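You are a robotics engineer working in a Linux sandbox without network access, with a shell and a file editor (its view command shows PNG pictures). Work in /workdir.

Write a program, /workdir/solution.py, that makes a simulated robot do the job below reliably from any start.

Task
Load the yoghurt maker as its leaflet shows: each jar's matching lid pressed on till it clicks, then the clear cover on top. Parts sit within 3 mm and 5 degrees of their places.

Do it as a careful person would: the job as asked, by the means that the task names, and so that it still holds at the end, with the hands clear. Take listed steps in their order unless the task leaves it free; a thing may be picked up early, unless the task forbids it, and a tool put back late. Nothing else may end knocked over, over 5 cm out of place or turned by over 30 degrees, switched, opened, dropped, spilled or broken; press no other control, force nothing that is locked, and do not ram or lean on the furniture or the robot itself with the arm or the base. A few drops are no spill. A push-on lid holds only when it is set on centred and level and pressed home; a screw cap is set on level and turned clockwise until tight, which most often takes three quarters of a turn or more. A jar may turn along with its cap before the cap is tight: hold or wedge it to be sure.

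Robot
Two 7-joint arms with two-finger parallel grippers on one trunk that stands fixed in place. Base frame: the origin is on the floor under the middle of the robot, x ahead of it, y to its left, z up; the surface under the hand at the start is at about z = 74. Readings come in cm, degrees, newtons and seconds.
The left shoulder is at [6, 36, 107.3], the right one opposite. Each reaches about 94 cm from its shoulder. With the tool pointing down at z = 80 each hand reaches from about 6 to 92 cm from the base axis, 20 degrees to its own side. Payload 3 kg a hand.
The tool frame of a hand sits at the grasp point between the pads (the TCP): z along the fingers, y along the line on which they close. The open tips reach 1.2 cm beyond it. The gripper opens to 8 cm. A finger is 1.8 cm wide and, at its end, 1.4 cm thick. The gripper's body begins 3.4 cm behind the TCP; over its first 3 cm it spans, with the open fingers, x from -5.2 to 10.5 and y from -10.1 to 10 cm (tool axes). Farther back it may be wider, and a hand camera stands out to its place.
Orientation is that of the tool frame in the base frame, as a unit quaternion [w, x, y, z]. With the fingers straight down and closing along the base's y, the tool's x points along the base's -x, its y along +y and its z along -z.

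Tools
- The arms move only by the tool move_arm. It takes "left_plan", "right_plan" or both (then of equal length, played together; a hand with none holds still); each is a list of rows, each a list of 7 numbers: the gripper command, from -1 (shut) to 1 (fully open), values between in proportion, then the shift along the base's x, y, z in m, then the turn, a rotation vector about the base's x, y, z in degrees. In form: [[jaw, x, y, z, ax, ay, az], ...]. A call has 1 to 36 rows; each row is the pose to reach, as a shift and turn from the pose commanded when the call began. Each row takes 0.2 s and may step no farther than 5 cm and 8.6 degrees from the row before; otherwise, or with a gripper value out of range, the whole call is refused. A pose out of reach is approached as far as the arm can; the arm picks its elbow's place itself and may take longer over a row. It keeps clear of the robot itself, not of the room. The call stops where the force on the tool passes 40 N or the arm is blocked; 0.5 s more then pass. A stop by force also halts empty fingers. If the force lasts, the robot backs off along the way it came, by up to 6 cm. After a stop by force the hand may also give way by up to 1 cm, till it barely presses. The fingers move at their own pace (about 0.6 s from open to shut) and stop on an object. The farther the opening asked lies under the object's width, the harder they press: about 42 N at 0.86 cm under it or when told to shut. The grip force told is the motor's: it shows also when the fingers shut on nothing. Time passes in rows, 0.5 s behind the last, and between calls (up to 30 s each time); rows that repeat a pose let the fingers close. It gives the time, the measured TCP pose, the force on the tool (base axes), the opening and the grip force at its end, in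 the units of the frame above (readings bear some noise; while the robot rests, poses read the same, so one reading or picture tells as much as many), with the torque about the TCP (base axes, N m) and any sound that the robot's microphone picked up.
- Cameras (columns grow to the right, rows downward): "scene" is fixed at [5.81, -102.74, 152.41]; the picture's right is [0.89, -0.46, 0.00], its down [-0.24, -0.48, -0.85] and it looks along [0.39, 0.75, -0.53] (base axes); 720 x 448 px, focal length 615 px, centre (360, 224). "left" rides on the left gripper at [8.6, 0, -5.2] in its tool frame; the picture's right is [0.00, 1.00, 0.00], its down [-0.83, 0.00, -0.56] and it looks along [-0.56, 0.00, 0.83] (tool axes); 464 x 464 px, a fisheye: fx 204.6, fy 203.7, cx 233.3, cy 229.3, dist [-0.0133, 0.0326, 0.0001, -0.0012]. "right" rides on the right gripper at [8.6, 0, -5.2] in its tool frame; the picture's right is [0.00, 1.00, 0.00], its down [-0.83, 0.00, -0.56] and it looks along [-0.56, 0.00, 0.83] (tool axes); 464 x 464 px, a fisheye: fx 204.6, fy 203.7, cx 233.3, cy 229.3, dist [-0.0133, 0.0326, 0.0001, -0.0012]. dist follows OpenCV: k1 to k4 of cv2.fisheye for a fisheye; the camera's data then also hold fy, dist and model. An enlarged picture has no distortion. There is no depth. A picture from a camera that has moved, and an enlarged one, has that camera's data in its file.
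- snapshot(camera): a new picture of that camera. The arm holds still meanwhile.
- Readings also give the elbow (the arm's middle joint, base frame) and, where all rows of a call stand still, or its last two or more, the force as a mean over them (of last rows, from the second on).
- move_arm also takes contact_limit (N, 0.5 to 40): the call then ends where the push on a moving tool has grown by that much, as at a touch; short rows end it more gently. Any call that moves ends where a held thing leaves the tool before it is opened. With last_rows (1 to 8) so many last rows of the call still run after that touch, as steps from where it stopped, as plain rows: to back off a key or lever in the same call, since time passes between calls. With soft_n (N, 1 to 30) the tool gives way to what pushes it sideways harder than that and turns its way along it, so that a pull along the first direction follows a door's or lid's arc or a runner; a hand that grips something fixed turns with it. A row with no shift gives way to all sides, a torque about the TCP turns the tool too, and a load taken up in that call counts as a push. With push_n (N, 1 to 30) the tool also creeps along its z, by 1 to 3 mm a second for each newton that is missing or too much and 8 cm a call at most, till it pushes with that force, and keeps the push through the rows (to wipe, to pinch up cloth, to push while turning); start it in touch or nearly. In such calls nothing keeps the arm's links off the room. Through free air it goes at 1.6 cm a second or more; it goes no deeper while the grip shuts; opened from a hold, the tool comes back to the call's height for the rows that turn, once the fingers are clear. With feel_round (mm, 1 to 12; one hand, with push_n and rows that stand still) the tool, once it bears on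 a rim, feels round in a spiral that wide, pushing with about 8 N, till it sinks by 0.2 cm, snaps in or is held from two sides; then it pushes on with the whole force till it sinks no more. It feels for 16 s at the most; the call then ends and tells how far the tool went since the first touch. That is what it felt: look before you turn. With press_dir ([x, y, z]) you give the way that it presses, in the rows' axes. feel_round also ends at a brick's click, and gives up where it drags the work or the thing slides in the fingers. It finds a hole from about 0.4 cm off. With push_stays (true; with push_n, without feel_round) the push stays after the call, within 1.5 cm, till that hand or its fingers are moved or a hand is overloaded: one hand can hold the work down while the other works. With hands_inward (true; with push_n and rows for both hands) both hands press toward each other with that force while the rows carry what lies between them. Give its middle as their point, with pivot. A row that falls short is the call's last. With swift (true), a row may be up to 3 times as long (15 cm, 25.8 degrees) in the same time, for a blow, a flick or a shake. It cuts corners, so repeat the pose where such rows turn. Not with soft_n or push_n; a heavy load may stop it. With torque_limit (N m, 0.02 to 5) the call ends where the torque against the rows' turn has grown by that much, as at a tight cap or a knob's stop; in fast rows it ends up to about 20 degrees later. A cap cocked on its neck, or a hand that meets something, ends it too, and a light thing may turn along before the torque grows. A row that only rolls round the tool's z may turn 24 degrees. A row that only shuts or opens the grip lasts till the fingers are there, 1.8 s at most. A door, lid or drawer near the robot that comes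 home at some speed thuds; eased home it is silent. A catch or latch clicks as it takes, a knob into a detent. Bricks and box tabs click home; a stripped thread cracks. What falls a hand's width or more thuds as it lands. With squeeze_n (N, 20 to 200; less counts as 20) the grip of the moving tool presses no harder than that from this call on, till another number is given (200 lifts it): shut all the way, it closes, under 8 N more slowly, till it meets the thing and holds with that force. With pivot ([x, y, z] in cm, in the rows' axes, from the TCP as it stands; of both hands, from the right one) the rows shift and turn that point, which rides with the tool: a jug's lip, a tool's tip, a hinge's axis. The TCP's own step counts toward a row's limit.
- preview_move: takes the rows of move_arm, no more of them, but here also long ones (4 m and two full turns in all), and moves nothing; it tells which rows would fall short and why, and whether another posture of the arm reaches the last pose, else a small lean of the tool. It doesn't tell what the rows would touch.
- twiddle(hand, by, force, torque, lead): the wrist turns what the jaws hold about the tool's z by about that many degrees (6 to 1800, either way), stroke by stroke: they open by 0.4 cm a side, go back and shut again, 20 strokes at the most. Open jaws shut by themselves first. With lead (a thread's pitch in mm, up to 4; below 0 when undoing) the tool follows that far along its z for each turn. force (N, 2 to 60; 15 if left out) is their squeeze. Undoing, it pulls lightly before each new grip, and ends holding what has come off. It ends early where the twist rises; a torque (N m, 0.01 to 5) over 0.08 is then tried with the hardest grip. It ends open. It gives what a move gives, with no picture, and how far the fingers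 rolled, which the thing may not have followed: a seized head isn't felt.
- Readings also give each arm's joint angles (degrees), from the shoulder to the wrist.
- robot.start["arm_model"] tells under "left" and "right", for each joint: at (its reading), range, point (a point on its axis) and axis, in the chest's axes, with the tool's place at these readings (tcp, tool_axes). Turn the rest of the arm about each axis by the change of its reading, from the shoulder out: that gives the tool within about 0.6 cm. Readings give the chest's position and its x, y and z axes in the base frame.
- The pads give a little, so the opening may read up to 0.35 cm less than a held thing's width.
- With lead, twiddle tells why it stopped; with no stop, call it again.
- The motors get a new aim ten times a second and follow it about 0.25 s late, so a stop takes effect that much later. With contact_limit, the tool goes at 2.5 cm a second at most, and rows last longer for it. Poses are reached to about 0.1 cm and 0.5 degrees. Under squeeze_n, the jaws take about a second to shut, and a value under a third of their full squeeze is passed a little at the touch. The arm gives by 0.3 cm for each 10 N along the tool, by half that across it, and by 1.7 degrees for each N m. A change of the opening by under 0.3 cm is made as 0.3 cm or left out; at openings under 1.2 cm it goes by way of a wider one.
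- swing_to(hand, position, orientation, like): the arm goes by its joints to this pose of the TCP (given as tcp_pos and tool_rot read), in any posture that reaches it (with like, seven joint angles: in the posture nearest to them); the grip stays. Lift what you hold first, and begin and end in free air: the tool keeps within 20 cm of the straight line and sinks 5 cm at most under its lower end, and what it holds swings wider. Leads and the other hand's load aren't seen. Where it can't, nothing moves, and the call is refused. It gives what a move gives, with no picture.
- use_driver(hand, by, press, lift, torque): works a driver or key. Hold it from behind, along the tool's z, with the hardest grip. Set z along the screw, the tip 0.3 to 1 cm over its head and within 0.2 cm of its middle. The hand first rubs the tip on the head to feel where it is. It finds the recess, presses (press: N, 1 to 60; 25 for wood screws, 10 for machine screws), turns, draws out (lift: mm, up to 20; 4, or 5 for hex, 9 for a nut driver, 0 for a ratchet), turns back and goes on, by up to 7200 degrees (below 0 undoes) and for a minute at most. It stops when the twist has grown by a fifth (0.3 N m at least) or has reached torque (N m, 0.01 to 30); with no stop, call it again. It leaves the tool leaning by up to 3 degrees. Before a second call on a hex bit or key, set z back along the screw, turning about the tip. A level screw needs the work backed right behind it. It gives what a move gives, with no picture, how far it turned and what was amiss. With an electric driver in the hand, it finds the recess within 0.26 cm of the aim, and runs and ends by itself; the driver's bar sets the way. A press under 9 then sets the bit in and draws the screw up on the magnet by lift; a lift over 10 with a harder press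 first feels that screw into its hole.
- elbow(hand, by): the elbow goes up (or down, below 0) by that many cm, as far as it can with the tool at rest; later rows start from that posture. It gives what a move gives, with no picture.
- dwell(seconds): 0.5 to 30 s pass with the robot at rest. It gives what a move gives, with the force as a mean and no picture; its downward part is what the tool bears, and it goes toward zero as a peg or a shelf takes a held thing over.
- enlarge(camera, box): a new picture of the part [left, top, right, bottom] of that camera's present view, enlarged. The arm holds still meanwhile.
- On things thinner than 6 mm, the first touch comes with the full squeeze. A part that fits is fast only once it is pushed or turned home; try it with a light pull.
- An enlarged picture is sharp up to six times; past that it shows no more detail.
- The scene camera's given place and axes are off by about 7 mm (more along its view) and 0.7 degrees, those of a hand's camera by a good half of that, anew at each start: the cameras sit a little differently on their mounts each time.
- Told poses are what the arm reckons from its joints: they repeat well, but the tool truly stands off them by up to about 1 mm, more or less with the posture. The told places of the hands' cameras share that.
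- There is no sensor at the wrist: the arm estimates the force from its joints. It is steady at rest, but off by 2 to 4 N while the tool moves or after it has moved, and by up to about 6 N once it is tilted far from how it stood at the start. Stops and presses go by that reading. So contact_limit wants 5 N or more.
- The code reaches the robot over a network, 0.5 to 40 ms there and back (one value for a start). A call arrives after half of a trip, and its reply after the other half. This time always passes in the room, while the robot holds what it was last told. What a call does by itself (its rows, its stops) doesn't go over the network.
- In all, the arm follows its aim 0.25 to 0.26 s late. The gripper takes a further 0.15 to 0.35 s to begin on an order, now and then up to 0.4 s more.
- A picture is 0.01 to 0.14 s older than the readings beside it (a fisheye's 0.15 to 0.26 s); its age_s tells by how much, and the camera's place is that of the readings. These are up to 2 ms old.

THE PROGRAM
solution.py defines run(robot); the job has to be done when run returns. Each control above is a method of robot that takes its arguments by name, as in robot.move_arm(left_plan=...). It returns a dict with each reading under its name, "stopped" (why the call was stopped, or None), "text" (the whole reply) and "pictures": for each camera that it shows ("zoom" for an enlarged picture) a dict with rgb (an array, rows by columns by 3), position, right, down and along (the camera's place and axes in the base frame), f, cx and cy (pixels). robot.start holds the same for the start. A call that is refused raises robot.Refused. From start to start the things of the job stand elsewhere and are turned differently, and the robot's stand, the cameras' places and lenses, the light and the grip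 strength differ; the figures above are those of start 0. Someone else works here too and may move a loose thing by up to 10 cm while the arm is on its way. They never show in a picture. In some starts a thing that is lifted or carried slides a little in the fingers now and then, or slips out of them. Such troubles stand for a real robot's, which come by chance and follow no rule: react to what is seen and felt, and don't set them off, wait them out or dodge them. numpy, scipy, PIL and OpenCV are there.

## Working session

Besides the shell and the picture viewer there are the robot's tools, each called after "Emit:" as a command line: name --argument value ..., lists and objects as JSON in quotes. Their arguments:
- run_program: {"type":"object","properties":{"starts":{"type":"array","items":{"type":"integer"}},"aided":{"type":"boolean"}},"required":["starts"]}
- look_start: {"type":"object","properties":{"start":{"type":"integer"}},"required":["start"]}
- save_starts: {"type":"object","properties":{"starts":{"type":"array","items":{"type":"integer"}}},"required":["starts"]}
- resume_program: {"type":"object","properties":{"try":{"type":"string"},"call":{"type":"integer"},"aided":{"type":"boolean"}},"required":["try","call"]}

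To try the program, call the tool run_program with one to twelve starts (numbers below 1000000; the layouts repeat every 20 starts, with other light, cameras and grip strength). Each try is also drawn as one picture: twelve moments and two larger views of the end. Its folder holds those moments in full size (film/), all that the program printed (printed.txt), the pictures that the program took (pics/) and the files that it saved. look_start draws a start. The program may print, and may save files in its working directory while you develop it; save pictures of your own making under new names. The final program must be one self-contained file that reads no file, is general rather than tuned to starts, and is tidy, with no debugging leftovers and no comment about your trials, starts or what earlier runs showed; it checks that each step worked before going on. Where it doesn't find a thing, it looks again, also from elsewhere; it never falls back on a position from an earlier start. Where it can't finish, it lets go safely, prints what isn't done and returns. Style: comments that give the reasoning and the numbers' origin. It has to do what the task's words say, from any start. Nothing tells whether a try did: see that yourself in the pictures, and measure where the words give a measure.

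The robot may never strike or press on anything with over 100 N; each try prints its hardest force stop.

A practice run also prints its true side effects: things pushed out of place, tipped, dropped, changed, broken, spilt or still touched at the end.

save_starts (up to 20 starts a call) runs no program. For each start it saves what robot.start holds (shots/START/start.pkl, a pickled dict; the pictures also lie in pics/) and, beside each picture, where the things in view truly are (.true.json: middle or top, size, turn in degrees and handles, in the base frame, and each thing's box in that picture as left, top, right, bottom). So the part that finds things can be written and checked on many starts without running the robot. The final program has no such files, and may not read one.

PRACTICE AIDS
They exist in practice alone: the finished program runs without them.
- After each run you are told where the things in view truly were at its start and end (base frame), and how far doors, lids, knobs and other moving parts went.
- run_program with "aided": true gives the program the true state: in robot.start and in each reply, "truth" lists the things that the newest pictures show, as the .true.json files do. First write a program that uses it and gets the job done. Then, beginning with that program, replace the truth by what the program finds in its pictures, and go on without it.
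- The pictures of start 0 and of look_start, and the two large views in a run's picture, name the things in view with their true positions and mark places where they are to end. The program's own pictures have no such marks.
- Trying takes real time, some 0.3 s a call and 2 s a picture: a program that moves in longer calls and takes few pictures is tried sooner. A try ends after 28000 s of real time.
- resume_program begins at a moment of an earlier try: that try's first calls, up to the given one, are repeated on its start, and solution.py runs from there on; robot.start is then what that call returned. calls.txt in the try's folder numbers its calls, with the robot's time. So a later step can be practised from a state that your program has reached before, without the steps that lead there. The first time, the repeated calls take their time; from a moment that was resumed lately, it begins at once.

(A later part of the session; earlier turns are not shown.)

```bash
cd /workdir; grep -v "TRUTH\|confirmed\|look_closely\|is_there True\|take_stock" runs/013_start14/log.txt | sed 's/  */ /g; s/ lean 0.0 yaw 0.0//; s/stopped in row.*asked; the/touch/' | cut -c1-200 | head -150
```

```text
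c24 p10 t36 untwist right [ 18. -26. -18. 132. -8. 74. 5.] [ 3. -25. -4. 132. -2. 73. -1.] [ 0.01 0.04 -0.01]
c32 p13 t52 untwist left [ 25. -28. -23. 132. -11. 74. 8.] [ -0. -25. -2. 132. -1. 73. -2.] [-0.02 0.02 -0.02]
c38 p16 t64 fit_maker <maker [63.64 8.76 75.21] lean 0.0 yaw -86.8 s0.89>
c38 p16 t64 find_board <board [56.62 8.28 74.01] lean 0.0 yaw -86.8 s0.44>
c38 p16 t64 find_leaflet <leaflet [87.89 -1.8 80.02] lean 59.1 yaw -77.3 s0.79>
c38 p16 t64 read_leaflet [white, white, pink, pink, green, green]
c38 p16 t64 hunt <jar [70.8 29.03 79.88] lean 179.3 yaw -70.4 s0.45>
c40 p16 t89 untwist right [ 26. -28. -24. 132. -11. 74. 7.] [ 3. -25. -5. 132. -2. 73. -1.] [ 0.03 -0.03 -0.03]
c45 p18 t94 standing <green jar [67.62 36.62 75.2 ] s0.58>
c50 p18 t103 take <hold <green jar [-0.04 -0.01 4.19] lean 179.8 yaw 179.8 s0.58> gap 5.19 F36.6>
c53 p19 t108 measure None <green jar [0.01 0.06 4.19] lean 179.5 yaw 179.7 s0.62> <green jar [67.81 1.45 86.99] lean 0.9 yaw -29.6 s0.62> 5.19
c54 p20 t108 fit_maker <maker [63.78 8.83 75.21] lean 0.0 yaw -87.0 s0.90>
c54 p20 t108 aim <green jar [67.92 1.53 77.41] s0.00>
c58 p20 t118 reply move_arm touch []
c58 p20 t118 lower 0.01 <green jar [68.02 1.51 77.43] lean 0.9 yaw -29.5 s0.62> [67.99 1.48 81.62] 5.19
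c61 p21 t121 standing <green seated jar [68. 1.54 77.41] s0.74>
c66 p23 t127 standing <pink jar [59.17 29.82 75.2 ] s0.52>
c66 p23 t127 hunt <jar [59.06 29.84 75.27] lean 0.3 yaw 1.5 s0.54>
c71 p23 t137 take <hold <pink jar [0.02 0.01 4.2 ] lean 179.7 yaw 160.0 s0.52> gap 5.2 F36.0>
c74 p24 t141 measure None <pink jar [0.05 0.11 4.18] lean 179.9 yaw 159.9 s0.65> <pink jar [67.47 9.02 87. ] lean 0.4 yaw -30.0 s0.65> 5.20
c75 p25 t141 fit_maker <maker [63.73 8.78 75.21] lean 0.0 yaw -86.8 s0.82>
c75 p25 t141 aim <pink jar [67.47 9. 77.41] s0.00>
c78 p25 t150 reply move_arm touch []
c78 p25 t150 lower -0.00 <pink jar [67.55 8.98 77.41] lean 0.4 yaw -30.0 s0.65> [67.48 8.86 81.59] 5.20
c81 p26 t153 standing <pink seated jar [67.4 8.95 77.41] s0.69>
c86 p28 t159 standing <white jar [56.83 40.86 75.2 ] s0.58>
c93 p28 t172 PRINT Looking again: the fingers missed the white jar
c117 p38 t205 untwist right [ 15. -26. -16. 132. -7. 73. 3.] [ 2. -25. -4. 132. -2. 73. -1.] [-0.02 -0.05 0.01]
c123 p40 t218 untwist left [ 24. -27. -22. 132. -11. 74. 6.] [ -1. -25. -2. 132. -1. 73. -2.] [ 0.01 0.01 -0.03]
c127 p42 t225 fit_maker <maker [63.67 8.75 75.21] lean 0.0 yaw -86.7 s0.81>
c127 p42 t225 is_there False
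c127 p42 t225 is_there False
c127 p42 t225 is_there False
c127 p42 t225 is_there False
c127 p42 t225 is_there False
c127 p42 t225 is_there False
c127 p42 t225 hunt <jar [70.82 29.03 79.9 ] lean 178.3 yaw -83.9 s0.46>
c129 p42 t248 untwist right [ 16. -26. -16. 132. -7. 74. 4.] [ 2. -25. -4. 132. -2. 73. -1.] [0. 0.05 0. ]
c134 p44 t252 standing <white jar [51.81 39.31 75.2 ] s0.53>
c139 p44 t262 take <hold <white jar [0.01 0. 4.19] lean 179.9 yaw 179.7 s0.53> gap 5.2 F36.4>
c142 p45 t266 measure None <white jar [0.05 0.08 4.19] lean 179.9 yaw 179.6 s0.67> <white jar [66.97 16.53 86.98] lean 0.2 yaw -49.9 s0.67> 5.20
c143 p46 t266 fit_maker <maker [63.69 8.81 75.21] lean 0.0 yaw -86.8 s0.75>
c143 p46 t266 aim <white jar [67.01 16.51 77.41] s0.00>
c146 p46 t275 reply move_arm touch []
c146 p46 t275 lower -0.01 <white jar [67.1 16.52 77.41] lean 0.2 yaw -49.9 s0.67> [67.08 16.43 81.6 ] 5.20
c149 p47 t278 standing <white seated jar [67.04 16.55 77.41] s0.68>
c154 p49 t283 standing <green jar [40.4 27.09 75.2 ] s0.49>
c154 p49 t283 hunt <jar [40.24 27.1 75.27] lean 0.4 yaw -2.7 s0.51>
c159 p49 t292 take <hold <green jar [-0.4 -0.01 4.12] lean 174.9 yaw 169.8 s0.49> gap 5.1 F36.1>
c162 p50 t297 measure None <green jar [-0.37 0.06 4.17] lean 174.9 yaw 169.6 s0.65> <green jar [60.4 1.07 86.99] lean 0.7 yaw 10.8 s0.65> 5.10
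c163 p51 t297 fit_maker <maker [63.7 8.77 75.21] lean 0.0 yaw -86.5 s0.82>
c163 p51 t297 aim <green jar [60.41 1.06 77.41] s0.00>
c167 p51 t307 reply move_arm touch []
c167 p51 t307 lower -0.06 <green jar [60.39 1.06 77.35] lean 0.1 yaw 10.7 s0.65> [60.39 0.99 81.54] 5.10
c170 p52 t310 standing <green seated jar [60.31 1.08 77.41] s0.64>
c175 p54 t316 standing <pink jar [45.98 42.17 75.2 ] s0.55>
c175 p54 t316 hunt <jar [46.07 42.17 75.18] lean 1.2 yaw 10.2 s0.56>
c180 p54 t326 take <hold <pink jar [-0.02 0.01 4.23] lean 179.7 yaw -170.2 s0.55> gap 5.1 F35.5>
c183 p55 t331 measure None <pink jar [-0.03 0.08 4.2 ] lean 179.8 yaw -170.3 s0.64> <pink jar [59.95 8.65 86.95] lean 0.5 yaw -49.7 s0.64> 5.10
c184 p56 t331 fit_maker <maker [63.75 8.74 75.21] lean 0.0 yaw -86.9 s0.73>
c184 p56 t331 aim <pink jar [60. 8.53 77.41] s0.00>
c187 p56 t340 reply move_arm touch []
c187 p56 t340 lower 0.02 <pink jar [60.09 8.49 77.43] lean 0.4 yaw -49.7 s0.64> [60.03 8.45 81.63] 5.10
c190 p57 t343 standing <pink seated jar [59.96 8.58 77.41] s0.66>
c195 p59 t348 standing <white jar [70.89 29.12 75.2 ] lean 0.0 yaw -83.9 s0.57>
c201 p59 t359 take <hold <white jar [-0.01 0.01 4.28] lean 179.6 yaw -86.1 s0.57> gap 5.11 F35.8>
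c204 p60 t364 measure None <white jar [0.03 0.1 4.27] lean 179.7 yaw -86.0 s0.65> <white jar [59.56 16.07 86.98] lean 0.4 yaw -133.9 s0.65> 5.11
c205 p61 t364 fit_maker <maker [63.78 8.82 75.21] lean 0.0 yaw -85.7 s0.42>
c205 p61 t364 aim <white jar [59.48 16.02 77.41] s0.00>
c208 p61 t373 reply move_arm touch []
c208 p61 t373 lower -0.03 <white jar [59.51 15.97 77.38] lean 0.1 yaw -133.9 s0.65> [59.46 15.91 81.65] 5.11
c211 p62 t376 standing <white seated jar [59.46 15.99 77.41] s0.67>
c217 p64 t386 standing <green lid [47.51 1.78 75.2 ] s0.58>
c217 p64 t386 hunt <lid [47.51 1.81 75.2 ] lean 2.0 yaw -44.2 s0.66>
c222 p64 t394 take <hold <green lid [-0.01 -0. 1.46] lean 179.6 yaw -150.3 s0.58> gap 5.5 F36.1>
c225 p65 t398 measure None <green lid [-0.14 -0.01 1.6 ] lean 178.3 yaw -150.3 s0.71> <green lid [67.91 1.47 87.53] lean 1.5 yaw 10.1 s0.71> 5.50
c226 p66 t398 standing <green seated jar [67.93 1.58 77.41] s0.53>
c226 p66 t398 aim <green lid [67.93 1.58 82.51] s0.00>
c230 p66 t406 reply move_arm touch []
c230 p66 t406 lower 0.01 <green lid [67.99 1.64 82.52] lean 0.3 yaw 10.1 s0.71> [67.9 1.59 84.13] 5.50
c233 p67 t409 standing <green lid [67.88 1.55 82.51] s0.67>
c236 p67 t418 reply move_arm touch [heard: snap]
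c237 p67 t419 press True
c242 p68 t430 untwist left [ 21. 1. 24. 147. -0. 32. 6.] [ 21. 1. 24. 147. -0. 32. 6.] [0. 0.01 0. ]
c244 p69 t432 standing <pink lid [41.06 8.81 75.2 ] s0.66>
c244 p69 t432 hunt <lid [41.07 8.84 75.19] lean 1.7 yaw -32.8 s0.70>
c249 p69 t439 take <hold <pink lid [-0.04 -0. 1.52] lean 179.9 yaw 140.2 s0.66> gap 5.5 F35.9>
c252 p70 t444 measure None <pink lid [-0.07 0.05 1.68] lean 178.7 yaw 140.3 s0.65> <pink lid [67.53 8.96 87.5 ] lean 1.0 yaw -0.6 s0.65> 5.50
c253 p71 t444 standing <pink seated jar [67.42 8.98 77.41] s0.65>
c253 p71 t444 aim <pink lid [67.42 8.98 82.51] s0.00>
c256 p71 t451 reply move_arm touch []
c256 p71 t451 lower -0.02 <pink lid [67.49 8.94 82.49] lean 1.0 yaw -0.6 s0.65> [67.41 8.94 84.17] 5.50
c259 p72 t454 standing <pink lid [67.44 9.06 82.51] s0.60>
c262 p72 t463 reply move_arm touch [heard: snap]
c263 p72 t465 press True
c267 p73 t470 untwist left [ 32. 19. 24. 122. -12. 41. 14.] [ 48. 18. 8. 122. -4. 40. 9.] [ 0.03 -0.02 0.05]
c269 p74 t472 standing <white lid [42.37 -7.17 75.2 ] s0.64>
c269 p74 t472 hunt <lid [42.41 -7.18 75.17] lean 1.6 yaw -8.4 s0.69>
c274 p74 t479 take <hold <white lid [-0.02 0. 1.51] lean 179.9 yaw 129.8 s0.64> gap 5.49 F36.3>
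c277 p75 t484 measure None <white lid [-0.06 0.09 1.6 ] lean 178.3 yaw 130.1 s0.59> <white lid [67.09 16.46 87.55] lean 1.7 yaw 10.0 s0.59> 5.49
c278 p76 t484 standing <white seated jar [67.08 16.53 77.41] s0.67>
c278 p76 t484 aim <white lid [67.08 16.53 82.51] s0.00>
c281 p76 t492 reply move_arm touch []
c281 p76 t492 lower 0.04 <white lid [67.15 16.52 82.55] lean 0.3 yaw 10.0 s0.59> [67.08 16.49 84.16] 5.49
c284 p77 t495 standing <white lid [67.04 16.55 82.51] s0.54>
c284 p77 t495 is_there False
c284 p77 t495 PRINT Looking again: the white lid isn't seen in its place
c290 p79 t503 untwist left [ 11. 8. -16. 116. 2. 69. -6.] [ 0. 8. -5. 116. 0. 69. -5.] [-0.01 -0.04 0.04]
c300 p83 t518 untwist right [ 8. -5. 16. 137. 11. 58. 36.] [-16. -6. 40. 136. 14. 58. 34.] [-0.05 -0.02 0.02]
c303 p84 t522 untwist right [-20. 11. 34. 113. -3. 69. 16.] [ 12. 10. 1. 113. 3. 69. 12.] [ 0.04 -0.02 -0.02]
c311 p87 t535 untwist right [ 20. -27. -19. 132. -9. 73. 5.] [ 3. -25. -5. 132. -2. 72. -1.] [-0.01 -0.01 -0.01]
c317 p89 t547 untwist left [ 21. -27. -20. 132. -9. 74. 6.] [ -1. -25. -2. 132. -1. 73. -2.] [0. 0.01 0. ]
c321 p91 t554 fit_maker <maker [63.68 8.75 75.21] lean 0.0 yaw -86.8 s0.95>
c321 p91 t554 is_there False
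c321 p91 t554 is_there False
c321 p91 t554 is_there False
c321 p91 t554 is_there False
c323 p91 t565 untwist right [ 16. -26. -16. 132. -7. 73. 4.] [ 2. -25. -4. 132. -2. 73. -1.] [-0.02 0.02 -0.01]
c323 p91 t565 PRINT Not done: the green lid isn't in its place; the pink lid isn't in its place; the white lid isn't in its place; the cover isn't in its place; a white lid hasn't clicked
c323 p91 t565 cpu 55.80 elbow 42.31
```

```bash
cd /workdir && ls && ls src dev runs && wc -l src/*.py && cat dev/build.sh && cat src/10_head.py src/20_view.py
```

```text
dev
pics
runs
shots
solution.py
src
start0
dev:
a.png
b.png
base.py
build.sh
cal.pkl
cal2.pkl
cal4.pkl
cal4b.pkl
debug.py
ed.py
fitmaker.py
left_0.png
left_12.png
left_18.png
left_6.png
lib.py
m.py
m2.py
odd.pkl
probe2.py
probe_survey.py
right_0.png
right_12.png
right_18.png
right_6.png
scene_0.png
scene_12.png
scene_16.png
scene_4.png
scene_8.png
show.py
t1.py
t10.py
t11.py
t2.py
t3.py
t4.py
t5.py
t6.py
t7.py
t8.py
t9.py
tile.py
v.py
vis.py

runs:
002_start3
003_start4
004_start16
005_start4
006_start4
007_start4
008_start4
009_start10
009_start12
009_start18
009_start2
009_start3
009_start7
010_start27
011_start14
012_start14
013_start14

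src:
10_head.py
20_view.py
30_maker.py
40_outline.py
45_solids.py
50_search.py
60_arm.py
70_plan.py
80_handle.py
90_job.py
  115 src/10_head.py
  108 src/20_view.py
  135 src/30_maker.py
  127 src/40_outline.py
   34 src/45_solids.py
  169 src/50_search.py
  170 src/60_arm.py
  149 src/70_plan.py
  124 src/80_handle.py
  265 src/90_job.py
 1396 total
#!/bin/sh
# usage: dev/build.sh [final]   (default: with logging wrapper; extra python lines may follow in $EXTRA)
cd /workdir
if [ "$1" = final ]; then cat src/*.py > solution.py; else cat src/*.py dev/debug.py > solution.py; echo "$EXTRA" >> solution.py; fi
python3 -B -c "import solution" && wc -l solution.py
"""Load the yoghurt maker as its leaflet shows: jars, then lids, then the cover.

Lengths are in cm, angles in degrees, forces in newtons, all in the base frame.
"""
from collections import Counter
from contextlib import suppress
from dataclasses import dataclass, replace

import cv2
import numpy as np
from scipy.optimize import least_squares
from scipy.spatial.transform import Rotation

UP = np.array([0.0, 0.0, 1.0])
HANDS = ("left", "right")
COLOURS = ("white", "pink", "green")

# Sizes of the parts, measured in close-ups from calibrated hand cameras.
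TABLE_Z = 74.0                  # given with the task
BOARD, BOARD_HALF = 1.2, (38.5, 17.0)   # the parts stand on this board
MAKER_HALF = (12.0, 8.3)        # the label is on the maker's -y wall
MAKER_H = 4.7                   # top of the rim, which surrounds the cover
WELL_PITCH, WELL_R = 7.5, 2.69
WELL_FLOOR, WELL_LIP = 2.2, 3.85    # the lip is where the well's chamfer ends
RIM_BEVEL = 0.05
DECK = 4.2                      # the cover stands on this
JAR_R, JAR_H = 2.6, 6.2
LID_R, LID_H = 2.8, 1.3
LID_SEAT = 5.1                  # a clicked lid's lower edge over the jar's foot
COVER_HALF, COVER_H = (11.2, 7.5), 5.6
KNOB_R, KNOB_TOP = 1.4, 7.8
# The leaflet's frame lies in its sheet, in the middle of the half-size "from above" drawing.
SHEET_MIDDLE, SHEET_HALF = (-13.7, 8.65), (21.0, 15.25)
SHEET_SLOPE, DRAWING_Z = 58.5, 6.0
MIDDLE = {"jar": JAR_H / 2, "lid": LID_H / 2, "cover": 7.1}     # the cover's is in its knob

CAMERA = (8.6, 0.0, -5.2)       # a hand camera's place in the tool's frame, as given


# ---------------------------------------------------------------- geometry

def unit(v):
    return v / np.maximum(np.linalg.norm(v, axis=-1, keepdims=True), 1e-9)


def turn(rotvec):
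    return Rotation.from_rotvec(rotvec, degrees=True).as_matrix()


def about_z(angle):
    return turn(angle * UP)


def heading(v):
    return float(np.degrees(np.arctan2(v[1], v[0])))


def wrap(angle, period=360.0):
    return (angle + period / 2) % period - period / 2


def angle_between(a, b):
    return float(np.degrees(np.arccos(np.clip(unit(a) @ unit(b), -1, 1))))


def upright_to(axis):
    """The smallest rotation that takes the vertical to this axis."""
    side = np.cross(UP, axis)
    if np.linalg.norm(side) < 1e-6:
        side = np.array([1.0, 0.0, 0.0])
    return turn(unit(side) * angle_between(UP, axis))


def grid(*ranges):
    return np.stack(np.meshgrid(*ranges, indexing="ij"), -1).reshape(-1, len(ranges))


@dataclass(eq=False)
class Thing:
    """A part. Its frame has the origin in the middle of its underside and z upward."""
    kind: str                   # jar, lid, cover, maker or leaflet
    pos: np.ndarray
    rot: np.ndarray
    colour: str = ""
    score: float = 0.0          # how well its outline matched the pictures

    @property
    def axis(self):
        return self.rot[:, 2]

    @property
    def lean(self):
        return angle_between(self.axis, UP)

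    @property
    def middle(self):
        return self.pos + MIDDLE.get(self.kind, 0.0) * self.axis

    @property
    def name(self):
        return f"{self.colour} {self.kind}".strip()

    def at(self, local):
        return self.pos + np.asarray(local, float) @ self.rot.T

    def local(self, points):
        return (points - self.pos) @ self.rot


    def carry(self, other):
        """`other`, given in this thing's frame, in the frame that this thing is given in."""
        return replace(other, pos=self.at(other.pos), rot=self.rot @ other.rot)

    def inverse(self):
        return replace(self, pos=-self.pos @ self.rot, rot=self.rot.T)

# ---------------------------------------------------------------- pictures

def lookup(image, uv):
    """Bilinear samples at any array of pixel places; zero outside the picture."""
    flat = np.ascontiguousarray(uv, np.float32).reshape(-1, 2)
    width = 1024                # cv2.remap takes no side longer than 32767
    padded = np.vstack([flat, np.zeros((-len(flat) % width + width, 2), np.float32)])
    out = cv2.remap(image, padded.reshape(-1, width, 2), None, cv2.INTER_LINEAR)
    return out.reshape(len(padded), -1)[:len(flat)].reshape(uv.shape[:-1] + image.shape[2:])


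class Calibration:
    """A camera's errors. All its views share these arrays, so filling them in mends them all."""

    def __init__(self):
        self.mount = np.zeros(6)    # shift and rotation vector, in the camera's own axes
        self.cast = np.zeros(2)     # the tint in which it shows grey


class View:
    """A picture with its camera and, for a hand's camera, the tool's axes and opening."""

    def __init__(self, picture, calibration, tool=None, gap=8.0):
        self.pic, self.tool, self.gap = picture, tool, gap
        self.mount, self.cast = calibration.mount, calibration.cast
        self.rgb = picture["rgb"].astype(np.float32)
        self.fisheye = picture.get("model") == "fisheye"
        self.told_axes = np.array([picture[k] for k in ("right", "down", "along")], float).T
        self._fields = {}

    def camera(self, mount=None):
        mount = self.mount if mount is None else mount
        return (np.asarray(self.pic["position"]) + self.told_axes @ mount[:3],
                self.told_axes @ turn(mount[3:]))

    @property
    def eye(self):
        return self.camera()[0]

    def project(self, points, mount=None):
        eye, axes = self.camera(mount)
        v = (points - eye.astype(points.dtype)) @ axes.astype(points.dtype)
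        x, y, z = v[..., 0], v[..., 1], v[..., 2]
        if self.fisheye:
            r = np.sqrt(x * x + y * y) + 1e-6
            t = np.arctan2(r, z)
            k, t2 = [float(c) for c in self.pic["dist"]], t * t
            s = t * (1 + t2 * (k[0] + t2 * (k[1] + t2 * (k[2] + t2 * k[3])))) / r
        else:
            s = 1 / np.maximum(z, 1e-3)
        f = self.pic["f"]
        return np.stack([self.pic["cx"] + f * s * x,
                         self.pic["cy"] + self.pic.get("fy", f) * s * y], -1)

    def sees(self, points, margin=3):
        """Which points are in the picture and not behind the hand itself."""
        uv = self.project(points)
        size = np.array(self.rgb.shape[1::-1])
        ok = (uv > margin).all(-1) & (uv < size - 1 - margin).all(-1)
        if self.fisheye:        # the lit circle ends at the picture's sides
            ok &= np.linalg.norm(uv - size / 2, axis=-1) < size[0] / 2 - 4 - margin
        if self.tool is not None:
            # Where the ray crosses the fingers' plane: are the body or a finger there?
            ray = (points - self.eye.astype(points.dtype)) @ self.tool.astype(points.dtype)
            scale = CAMERA[0] / np.maximum(-ray[..., 0], 1e-3)
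            y, z = np.abs(ray[..., 1]) * scale - self.gap / 2, ray[..., 2] * scale + CAMERA[2]
            ok &= ~((scale < 1) & ((z < -2.4) | ((z < 1.8) & (y > -0.15) & (y < 2.6))))
        return ok

    def pixels_per_cm(self, point):
        return self.pic["f"] / np.linalg.norm(point - self.eye)

    def blueness(self):
        """Blue against red: 0.3 to 0.4 on the maker, about 0 on grey, less on wood.

        A ratio, so the hand's shadow doesn't change it."""
        if "blue" not in self._fields:
            rgb = cv2.GaussianBlur(self.rgb, (0, 0), 0.8) + 4
            self._fields["blue"] = (rgb[..., 2] - rgb[..., 0]) / (rgb[..., 2] + rgb[..., 0])
        return self._fields["blue"]

    def tint(self, points):
        """log(red / green) and log(blue / green) at these points; zero for grey."""
        if "log" not in self._fields:
            self._fields["log"] = np.log(cv2.GaussianBlur(self.rgb, (0, 0), 1.0) + 3)
        log = lookup(self._fields["log"], self.project(points))
        return log[..., ::2] - log[..., 1:2] - self.cast

    def edges(self, blur=0):
        """Edge field: strength (0 to about 1) times (cos, sin) of twice the gradient's angle.

        Doubling the angle makes it blind to which side is the brighter one, and
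        lets clutter that crosses an outline at random average out to zero."""
        if 0 not in self._fields:
            log = np.log(cv2.GaussianBlur(self.rgb, (0, 0), 0.7 if self.fisheye else 1.2) + 10)
            grey = log.mean(-1, keepdims=True)
            image = grey + 2.5 * (log - grey)       # shadows change grey, not hue
            gx, gy = (cv2.Sobel(image, cv2.CV_32F, i, 1 - i, scale=1 / 8) for i in (1, 0))
            field = np.stack([(gx * gx - gy * gy).mean(-1), 2 * (gx * gy).mean(-1)], -1)
            # Measured against their surroundings, faint edges count like strong ones,
            # down to the grain of about 0.012 per pixel.
            around = cv2.GaussianBlur(np.linalg.norm(field, axis=-1), (0, 0), 2.0)
            self._fields[0] = field / (2 * (around[..., None] + 0.012 ** 2))
        if blur not in self._fields:
            self._fields[blur] = cv2.GaussianBlur(self._fields[0], (0, 0), blur)
        return self._fields[blur]
```

```bash
cd /workdir && cat src/30_maker.py src/40_outline.py src/45_solids.py
```

```text
# ---------------------------------------------------------------- the maker

WELLS = grid(np.array([-1, 0, 1]) * WELL_PITCH, np.array([-0.5, 0.5]) * WELL_PITCH)


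def well_floor(maker, well):
    return maker.at([*WELLS[well], WELL_FLOOR])


def find_maker(views):
    """Match a blue slab with six holes to the pictures laid flat at the deck's height."""
    step, z = 0.5, TABLE_Z + BOARD + DECK
    xs, ys = np.arange(10, 110, step), np.arange(-75, 75, step)
    plane = grid(xs, ys, [z]).reshape(len(xs), len(ys), 3)
    blue = sum(np.clip((lookup(v.blueness(), v.project(plane)) - 0.08) / 0.12, 0, 1) * v.sees(plane)
               for v in views) / np.maximum(sum(1.0 * v.sees(plane) for v in views), 1)
    span = np.arange(-16, 16.1, step)
    best = (-1.0, None, None)
    for yaw in np.arange(-180, 0, 3.0):
        xy = grid(span, span) @ about_z(yaw)[:2, :2]
        shape = (np.abs(xy) < MAKER_HALF).all(1)
        shape &= np.linalg.norm(xy[:, None] - WELLS, axis=-1).min(1) > WELL_R - 0.4
        match = cv2.matchTemplate(blue.astype(np.float32), shape.reshape(len(span), -1).astype(np.float32),
                                  cv2.TM_CCOEFF) / (shape.sum() * (1 - shape.mean()))
        i, j = np.unravel_index(match.argmax(), match.shape)
        if match[i, j] > best[0]:
            best = (float(match[i, j]), np.array([xs[i] + 16, ys[j] + 16, TABLE_Z + BOARD]), yaw)
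    # A perfect match gives 1; the leaflet's drawings of the maker give under 0.2.
    return Thing("maker", best[1], about_z(best[2]), score=best[0]) if best[0] > 0.25 else None


def maker_outline(eye, open_wells):
    """Points where blue borders on something else as seen from `eye` (maker's frame),
    and the level direction toward the blue side at each."""
    points, inward = [], []
    a = np.linspace(0, 2 * np.pi, 40, endpoint=False)
    radial = np.stack([np.cos(a), np.sin(a), 0 * a], -1)
    # A well's metal floor shows where the floor's circle and the lip's circle overlap.
    for well in open_wells:
        for z, other in ((WELL_FLOOR, WELL_LIP), (WELL_LIP, WELL_FLOOR)):
            p = [*WELLS[well], z] + WELL_R * radial
            through = eye + (p - eye) * (other - eye[2]) / (z - eye[2])
            clear = np.linalg.norm(through[:, :2] - WELLS[well], axis=1) < WELL_R - 0.1
            points.append(p[clear])
            inward.append(radial[clear])
    # The rim's outer edge counts where its wall is turned away from the camera.
    for k, sign in grid([0, 1], [-1, 1]):
        out = sign * np.eye(3)[k]
        if eye @ out < MAKER_HALF[k] - 0.5:
            along = np.arange(2 - MAKER_HALF[1 - k], MAKER_HALF[1 - k] - 1.9, 0.5)
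            points.append(out * (MAKER_HALF[k] - RIM_BEVEL) + MAKER_H * UP + along[:, None] * np.eye(3)[1 - k])
            inward.append(np.tile(-out, (len(along), 1)))
    return np.vstack(points), np.vstack(inward)


def blue_edges(view, maker, open_wells, reach, parts):
    """Search across the maker's outline, `reach` cm each way, for the step to blue."""
    local, inward = maker_outline(maker.local(view.eye), open_wells)
    world = maker.at(local)
    reach = max(2.0, reach * view.pixels_per_cm(maker.pos))
    keep = view.sees(world, margin=reach + 2) & ~hidden(parts, view.eye, world)
    local, inward, world = local[keep], inward[keep], world[keep]
    uv = view.project(world)
    tangent = unit(view.project(maker.at(local + 0.01 * np.cross(inward, UP))) - uv)
    normal = tangent[:, ::-1] * [1, -1]
    normal *= np.sign(((view.project(maker.at(local + 0.01 * inward)) - uv) * normal).sum(1))[:, None]
    steps = np.arange(-reach - 1, reach + 1.01, 0.25)
    rays = uv[:, None] + steps[:, None] * normal[:, None]
    blue = lookup(view.blueness(), rays)
    rise = blue[:, 8:] - blue[:, :-8]
    # The ratio's step lies toward the darker side, so take the colour's own
    # steepest change within 1.5 pixels of it.
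    colour = lookup(view.rgb, rays)
    change = np.linalg.norm(colour[:, 8:] - colour[:, :-8], axis=-1)
    near = np.abs(np.arange(rise.shape[1]) - rise.argmax(1)[:, None]) <= 6
    found = uv + steps[4:-4][(change * near).argmax(1)][:, None] * normal
    strong = rise.max(1) > 0.04
    return local[strong], found[strong], normal[strong], len(local)


def fit_maker(maker, views, open_wells=range(6), parts=(), mounts=(), reaches=(0.8, 0.4, 0.2, 0.12)):
    """Refine the maker's place and yaw. Given `mounts`, also solve for these camera
    errors and for the maker's height. The score is the share of the outline that fits."""
    start = maker

    def moved(x):
        return replace(start, pos=start.pos + x[:3] * [1, 1, bool(mounts)], rot=about_z(x[3]) @ start.rot)

    def mount_of(view, x):
        for i, mount in enumerate(mounts):
            if mount is view.mount:
                return x[4 + 6 * i:10 + 6 * i]
        return view.mount

    def misfit(x):
        guess = moved(x)
        return np.concatenate([((v.project(guess.at(p), mount_of(v, x)) - uv) * n).sum(1)
                               / v.pixels_per_cm(start.pos) for v, (p, uv, n, _) in zip(views, seen)])

    def residual(x):
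        # Edges scatter by 0.03 cm, but their errors go together within a picture,
        # so the priors (mounts: 0.4 cm and 0.4 degrees as told) are weighted up.
        e = misfit(x) / scale
        prior = [x[:2] / 2, [(moved(x).pos[2] - TABLE_Z - BOARD) / 0.02 * bool(mounts), x[2] / 2, x[3] / 5], x[4:] / 0.15]
        return np.concatenate([np.sign(e) * np.sqrt(np.log1p(e * e))] + prior)

    x = np.concatenate([np.zeros(4)] + list(mounts))
    for reach in reaches:
        scale = max(0.04, reach / 4)
        seen = [blue_edges(v, maker, open_wells, reach, parts) for v in views]
        x = least_squares(residual, x, max_nfev=12).x
        maker = moved(x)
        for i, mount in enumerate(mounts):
            mount[:] = x[4 + 6 * i:10 + 6 * i]
    return replace(maker, score=(np.abs(misfit(x)) < 0.08).sum() / max(60, sum(s[3] for s in seen)))


def face_label(maker, views):
    """Turn the maker's frame so that the pale label is on its -y wall; None if neither
    long wall was seen."""
    vote = 0.0
    for sign in (-1, 1):
        wall = maker.at(grid(np.arange(-4, 4.1), [sign * MAKER_HALF[1]], [1.8, 2.4, 3.0]))
        for view in views:
            facing = unit(view.eye - wall.mean(0)) @ (sign * maker.rot[:, 1])
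            if facing > 0.15 and view.sees(wall).all():
                rim = maker.at(grid(np.arange(-4, 4.1), [sign * (MAKER_HALF[1] - 0.35)], [MAKER_H]))
                drop = np.median(lookup(view.blueness(), view.project(rim))) - np.median(
                    lookup(view.blueness(), view.project(wall)))
                vote += -sign * facing * np.clip(drop - 0.15, -0.15, 0.15)   # the label drops it by 0.3
    if abs(vote) < 0.02:
        return None
    return maker if vote > 0 else replace(maker, rot=about_z(180) @ maker.rot)


# ---------------------------------------------------------------- outlines of loose parts

# Edges of the round parts. Circles: radius, height, and the side (+1 above, -1 below)
# from which the whole circle shows; otherwise only its near arc does. Walls: radius
# and the heights between which their silhouette shows. Last comes each edge's weight.
CIRCLES = {
    "jar": [(2.6, 1.98, 0, 1.0), (2.6, 3.8, 0, 1.0),            # the coloured band
            (2.36, 4.38, 1, 1.0), (2.36, 0.3, -1, 0.7),         # the yoghurt
            (2.6, 0.05, -1, 0.5), (2.35, 6.03, 1, 0.5)],        # the glass
    "seated jar": [(2.6, 3.8, 0, 1.0), (2.36, 4.38, 1, 1.0), (2.35, 6.03, 1, 0.5)],
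    "lid": [(2.76, 1.27, 1, 1.0), (2.8, 0.05, -1, 1.0)],
    "cover": [(1.35, 7.8, 1, 1.0), (1.36, 5.55, 0, 1.0)],       # the knob
}
WALLS = {
    "jar": [(2.6, 1.98, 3.8, 1.5), (2.36, 0.3, 1.2, 1.0)],
    "seated jar": [(2.6, 2.5, 3.8, 1.5)],
    "lid": [(2.8, 0.0, 1.2, 1.0)],
    "cover": [(1.4, 6.8, 7.6, 1.0)],
}
# Flat things. Rectangles: middle, half sizes, height. Discs: middle and radius.
RECTANGLES = {
    "board": [((0, 0), BOARD_HALF, BOARD)],
    "leaflet": [((0, 0), np.divide(MAKER_HALF, 2), 0), (SHEET_MIDDLE, SHEET_HALF, 0)],
}
DISCS = {"board": [], "leaflet": [(well / 2, LID_R / 2) for well in WELLS]}


def flat_outline(kind):
    points, tangents = [], []
    for middle, half, z in RECTANGLES[kind]:
        for k, sign, s in grid([0, 1], [-1, 1], np.linspace(-0.9, 0.9, 14)):
            out, along = np.eye(3)[int(k)], np.eye(3)[1 - int(k)]
            points.append([*middle, z] + (sign * out + s * along) * [*half, 0])
            tangents.append(along)
    for middle, radius in DISCS[kind]:
        for rot in map(about_z, range(0, 360, 30)):
            points.append([*middle, 0] + radius * rot[:, 0])
            tangents.append(rot[:, 1])
    return np.float32(points), np.float32(tangents)


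def outline(kind, pos, rot, eye, spacing):
    """Edge points, tangents and weights (poses x points) of a part seen from `eye`."""
    if kind in RECTANGLES:
        points, tangents = (a @ rot.transpose(0, 2, 1) for a in flat_outline(kind))
        return pos[:, None] + points, tangents, np.ones(points.shape[:2], np.float32)
    axis, offset = rot[:, None, :, 2], (eye - pos)[:, None].astype(np.float32)
    height = (offset * axis).sum(-1)
    radial = offset - height[..., None] * axis
    away = np.linalg.norm(radial, axis=-1) + 1e-6
    front = unit(radial + 1e-4 * rot[:, None, :, 0])
    side = np.cross(axis, front)
    points, tangents, weights = [], [], []
    for radius, z, whole, weight in CIRCLES[kind]:
        a = np.linspace(0, 2 * np.pi, int(2 * np.pi * radius / spacing), endpoint=False, dtype=np.float32)[:, None]
        points.append(z * axis + radius * (np.cos(a) * front + np.sin(a) * side))
        tangents.append(np.cos(a) * side - np.sin(a) * front)
        weights.append(weight * ((np.cos(a.T) * away > radius) | (whole * (height - z) > 0)))
    for radius, low, high, weight in WALLS[kind]:
        cos = np.minimum(radius / away, 1)[..., None]
        z = np.arange(low + spacing / 2, high, spacing, dtype=np.float32)[:, None]
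        for sign in (-1, 1):
            points.append(z * axis + radius * (cos * front + sign * np.sqrt(1 - cos * cos) * side))
            tangents.append(0 * z + axis)
            weights.append(weight * (away > radius + 0 * z.T))
    if kind == "cover":
        # A wall seen from within shows its inner foot and its rounded top; from without, its outer foot.
        for k, sign in grid([0, 1], [-1, 1]).tolist():
            out, along = sign * rot[:, None, :, k], rot[:, None, :, 1 - k]
            within = (offset * out).sum(-1) < COVER_HALF[k]
            s = np.arange(1.5 - COVER_HALF[1 - k], COVER_HALF[1 - k] - 1.4, 2 * spacing, dtype=np.float32)[:, None]
            for inset, z, shows in ((0.23, 0.0, within), (0.28, 5.55, within), (0.0, 0.0, ~within)):
                points.append((COVER_HALF[k] - inset) * out + s * along + z * axis)
                tangents.append(0 * s + along)
                weights.append(0.4 * shows + 0 * s.T)
    return pos[:, None] + np.concatenate(points, 1), np.concatenate(tangents, 1), np.concatenate(weights, 1)


def match(kind, pos, rot, views, blur=0.0, spacing=0.4):
    """For each pose the mean edge strength (up to 1) along the part's outline.

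    `blur` (cm) widens the edges, for searching with coarse steps."""
    if len(pos) > 1000:         # small batches stay in the processor's cache
        return np.concatenate([match(kind, pos[i:i + 1000], rot[i:i + 1000], views, blur, spacing)
                               for i in range(0, len(pos), 1000)])
    pos, rot = pos.astype(np.float32), rot.astype(np.float32)
    total, count, full = np.zeros((3, len(pos)))
    for view in views:
        points, tangents, weights = outline(kind, pos, rot, view.eye, spacing)
        full = np.maximum(full, weights.sum(1))
        weights = weights * view.sees(points)
        uv = view.project(points)
        du, dv = np.moveaxis(view.project(points + np.float32(0.05) * tangents) - uv, -1, 0)
        pixels = blur * view.pixels_per_cm(pos.mean(0))
        field = lookup(view.edges(2.0 ** round(np.log2(pixels)) if pixels > 0.7 else 0), uv)
        along = (field[..., 0] * (dv * dv - du * du) - field[..., 1] * 2 * du * dv) / (du * du + dv * dv + 1e-9)
        total += (weights * along).sum(1)
        count += weights.sum(1)
    # Clutter can fit in a single view, so what few of the views see is marked down.
    return total / np.maximum(count, 0.8 * min(len(views), 3) * full + 1e-6)


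def refine(thing, views, shift, lean, frame=np.eye(3), rounds=10, tries=120):
    """Climb to the best matching pose near that of `thing` (cross-entropy search).

    `shift` (cm) and `lean` (degrees) give the doubt along and about the axes of `frame`;
    a zero holds that freedom fixed. The part turns about its middle."""
    rng = np.random.default_rng(0)
    doubt = np.concatenate([np.broadcast_to(shift, 3), np.broadcast_to(lean, 3)]).astype(float)
    middle = thing.local(thing.middle)

    def poses(x):
        rot = turn(x[:, 3:] @ frame.T) @ thing.rot
        return thing.middle + x[:, :3] @ frame.T - rot @ middle, rot

    mean, spread = np.zeros(6), np.diag(doubt)
    for _ in range(rounds):
        x = mean + rng.standard_normal((tries, len(spread))) @ spread
        width = np.sqrt((spread[:, :3] ** 2).sum(0).max())
        score = match(thing.kind, *poses(x), views, blur=0.4 * width)
        score -= 0.002 * ((x / np.maximum(doubt, 1e-6)) ** 2).sum(1)     # settles what the edges leave open
        best = x[np.argsort(-score)[:tries // 8]]
        spread = np.linalg.qr(np.vstack([(best - best.mean(0)) / np.sqrt(len(best)), 0.45 * spread]), mode="r")
        mean = best.mean(0)
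    pos, rot = poses(mean[None])
    return replace(thing, pos=pos[0], rot=rot[0], score=float(match(thing.kind, pos, rot, views)[0]))


# ---------------------------------------------------------------- solids

# Upright prisms in each thing's frame: middle, half sizes, rounding, bottom and top.
SOLIDS = {
    "jar": [((0, 0), (0, 0), JAR_R, 0, JAR_H)],
    "lid": [((0, 0), (0, 0), LID_R, 0, LID_H)],
    "cover": [((0, 0), COVER_HALF, 0, 0, COVER_H), ((0, 0), (0, 0), KNOB_R, 0, KNOB_TOP)],
    "maker": [((0, 0), MAKER_HALF, 0, 0, MAKER_H)],
    "board": [((0, 0), BOARD_HALF, 0, -5, BOARD), ((0, 0), (200, 200), 0, -50, 0)],     # and the table
    "leaflet": [(SHEET_MIDDLE, SHEET_HALF, 0.5, -20, 0.2)],
}


def distance(thing, points):
    """How far the points are outside the thing; below zero inside it."""
    local, nearest = thing.local(points), np.inf
    for middle, half, rounding, bottom, top in SOLIDS[thing.kind]:
        x, y = (np.abs(local[..., k] - middle[k]) - half[k] for k in (0, 1))
        side = np.hypot(np.maximum(x, 0), np.maximum(y, 0)) + np.minimum(np.maximum(x, y), 0) - rounding
        end = np.maximum(bottom - local[..., 2], local[..., 2] - top)
        nearest = np.minimum(nearest, np.hypot(np.maximum(side, 0), np.maximum(end, 0))
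                             + np.minimum(np.maximum(side, end), 0))
    return nearest


def hidden(things, eye, points):
    """Which points lie behind one of the things, or nearly so, as seen from `eye`."""
    rays = points + unit(eye - points) * np.arange(0.5, 20, 0.7)[:, None, None]
    behind = np.zeros(len(points), bool)
    for thing in things:
        behind |= (distance(thing, rays) < 0.3).any(0)
    return behind
```

```bash
cd /workdir && cat src/50_search.py
```

```text
# ---------------------------------------------------------------- finding things

def shows(colour, tint):
    """Pink parts have tints from (0.4, 0.1) up, green ones from (-0.15, -0.45) down.
    The wood, at about (0.3, -0.4), and bluish greens are in no class."""
    red, blue = tint[..., 0], tint[..., 1]
    if colour == "white":
        return np.hypot(red, blue) < 0.24
    if colour == "pink":
        return (red > 0.22) & (blue > -0.1)
    if colour == "green":
        return (red < 0.0) & (blue < -0.22) & (blue < red + 0.08)
    return blue - red > 0.3


def coloured(colour, points, views):
    """Which points have that colour in most of the views that see them."""
    seen = np.array([v.sees(points) for v in views])
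    votes = np.array([shows(colour, v.tint(points)) for v in views]) & seen
    return 2 * votes.sum(0) > seen.sum(0)


def learn_casts(maker, views):
    """Take each camera's colour cast from the wells' grey metal floors."""
    floors = np.array([well_floor(maker, well) for well in range(6)])
    for view in views:
        same = [v for v in views if v.cast is view.cast]
        view.cast += np.median(np.vstack([v.tint(floors[v.sees(floors)]) for v in same]), 0)


def search(kind, middles, rots, views, count, blur=0.25):
    """The best few poses, 2.5 cm or more apart, of all these places and turns."""
    if not len(middles):
        return []
    lift = MIDDLE.get(kind, 0.0)
    scores = np.array([match(kind, middles - lift * rot[:, 2], np.tile(rot, (len(middles), 1, 1)), views, blur, 1.0)
                       for rot in rots])
    best, found = scores.max(0), []
    while len(found) < count and best.max() > 0:
        i = best.argmax()
        rot = rots[scores[:, i].argmax()]
        found.append(Thing(kind, middles[i] - lift * rot[:, 2], rot, score=best[i]))
        best[np.linalg.norm(middles - middles[i], axis=1) < 2.5] = 0
    return found


def area(middle, half, step):
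    return middle + grid(np.arange(-half[0], half[0] + 0.01, step), np.arange(-half[1], half[1] + 0.01, step), [0])


def best_of(things, least):
    best = max(things, key=lambda t: t.score, default=None)
    return best if best is not None and best.score > least else None


def find_board(maker, views):
    middles = area(maker.pos - [6, 0, BOARD], (14, 16), 2.0)
    rough = search("board", middles, [about_z(a) for a in range(-120, -59, 4)], views, 3, blur=1.0)
    return best_of([refine(t, views, [1.5, 1.5, 0], [0, 0, 3], tries=64) for t in rough], 0.15)


def find_leaflet(maker, views):
    middles = area(maker.pos * [1, 1, 0] + [25, 0, TABLE_Z + DRAWING_Z], (18, 40), 0.7)
    middles = middles[coloured("blue", middles, views) & (distance(maker, middles) > 2)]
    rots = [about_z(a) @ turn([SHEET_SLOPE, 0, 0]) for a in range(-130, -49, 5)]
    rough = search("leaflet", middles, rots, views, 3)
    return best_of([refine(t, views, [0.5, 0.5, 0.2], [1, 1, 3], tries=64) for t in rough], 0.3)


def read_leaflet(leaflet, views):
    """The colour that belongs in each well, or None. The drawing has the label's wall
    at its lower side, as the leaflet's other pictures show."""
    discs = leaflet.at(np.column_stack([WELLS / 2, np.zeros(6)]))
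    has = np.array([coloured(colour, discs, views) for colour in COLOURS])
    return [COLOURS[i] for i in has.argmax(0)] if (has.sum(0) == 1).all() else None


def find_cover(maker, board, views):
    """The glass hardly shows, so look for the blue knob and then for the walls round it."""
    middles = on_ground(area(board.pos, (32, 52), 0.4), board) + MIDDLE["cover"] * UP
    middles = middles[coloured("blue", middles, views) & (distance(maker, middles) > 5)]
    rough = search("cover", middles, [about_z(a) for a in range(0, 180, 6)], views, 3)
    return best_of([refine(t, views, [0.3, 0.3, 0], [0, 0, 3]) for t in rough], 0.2)


def on_ground(points, board):
    """The points dropped onto the board or the table."""
    over = (np.abs(board.local(points)[..., :2]) < BOARD_HALF).all(-1, keepdims=True)
    return points * [1, 1, 0] + (TABLE_Z + BOARD * over) * UP


def hunt(kind, middles, views):
    """The best pose of a round part that lies any way up near one of these places.

    Many guesses climb at once; the worse ones drop out as the edges get sharper."""
    if not len(middles):
        return None
    rng = np.random.default_rng(0)
    ways = np.array([about_z(a) @ turn([0, lean, 0]) for lean, step in ((0, 360), (40, 60), (85, 30), (150, 120))
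                     for a in range(0, 360, step)])
    middles, rots = np.repeat(middles, len(ways), 0), np.tile(ways, (len(middles), 1, 1))
    score = match(kind, middles - MIDDLE[kind] * rots[..., 2], rots, views, 0.45, 1.4)
    for keep, step, rounds in ((600, 0.4, 8), (200, 0.25, 14), (60, 0.15, 24), (16, 0.06, 30)):
        best = np.argsort(-score)[:keep]
        middles, rots, score = middles[best], rots[best], np.full(len(best), -1.0)
        if keep == 60:      # the parts look much the same upside down
            middles, score = np.tile(middles, (2, 1)), np.tile(score, 2)
            rots = np.vstack([rots, rots @ turn([180, 0, 0])])
        for i in range(rounds):
            jitter = step * (i > 0) * rng.standard_normal((2, len(score), 3))
            new, turned = middles + jitter[0], turn(25 * jitter[1]) @ rots
            trial = match(kind, new - MIDDLE[kind] * turned[..., 2], turned, views, 0.7 * step, 0.8)
            better = trial > score
            middles[better], rots[better], score[better] = new[better], turned[better], trial[better]
    middle, rot = middles[score.argmax()], rots[score.argmax()]
    if kind == "lid" and rot[2, 2] < 0:
        rot = rot @ turn([180, 0, 0])
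    return refine(Thing(kind, middle - MIDDLE[kind] * rot[:, 2], rot), views, 0.1, 2, tries=64)


# What a part scores as a rule, and the least that is taken for it; clutter stays below that.
USUAL_SCORE = {"jar": 0.62, "lid": 0.8, "cover": 0.6, "seated jar": 0.6}
LEAST_SCORE = {"jar": 0.36, "lid": 0.5, "cover": 0.3, "seated jar": 0.36}


def fit_standing(thing, views, shift):
    """Fit only the place on the level, and the cover's yaw."""
    return refine(thing, views, [shift, shift, 0], [0, 0, 5 * shift * (thing.kind == "cover")], rounds=7, tries=64)


def clear_of(things, points, room):
    return np.all([distance(t, points) > room for t in things], 0)


def find_parts(missing, known, board, views):
    """Look for jars and lids, given as (kind, colour), where no known thing is."""
    missing, found = list(missing), []

    def places(kind, colour, middles):
        middles = middles[clear_of(known + found, middles, MIDDLE[kind] / 2)]
        return middles[coloured(colour, middles, views)]

    def take(part):
        if (part.kind, part.colour) in missing and len(places(part.kind, part.colour, part.middle[None])):
            missing.remove((part.kind, part.colour))
            found.append(part)

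    # Most parts stand level on the board or beside it. One kind can pass for the
    # other at a lower score, so the best matches claim their room first.
    ground = on_ground(board.at(area(0 * UP, np.add(BOARD_HALF, 14), 0.6)), board)
    standing = [replace(fit_standing(t, views, 0.3), colour=colour) for kind, colour in sorted(set(missing))
                for t in search(kind, places(kind, colour, ground + MIDDLE[kind] * UP), [np.eye(3)], views, 3)]
    for part in sorted(standing, key=lambda t: -t.score / USUAL_SCORE[t.kind]):
        if part.score > 0.72 * USUAL_SCORE[part.kind]:
            take(part)

    # The rest is tipped over, or lies on top of the maker, the cover or a jar.
    ground = on_ground(board.at(area(0 * UP, np.add(BOARD_HALF, 16), 1.1)), board)
    above = np.vstack([ground + z * UP for z in np.arange(4.2, 11, 1.3)])
    above = above[~clear_of([t for t in known + found if t.kind != "leaflet"], above - 3 * UP, 0.5)]
    for kind, colour in sorted(missing, reverse=True):
        for middles in (ground + (2.9 if kind == "jar" else 1.5) * UP, above):
            part = hunt(kind, places(kind, colour, middles), views)
            if part is not None and part.score > LEAST_SCORE[kind]:
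                take(replace(part, colour=colour))
                break
    return found
```

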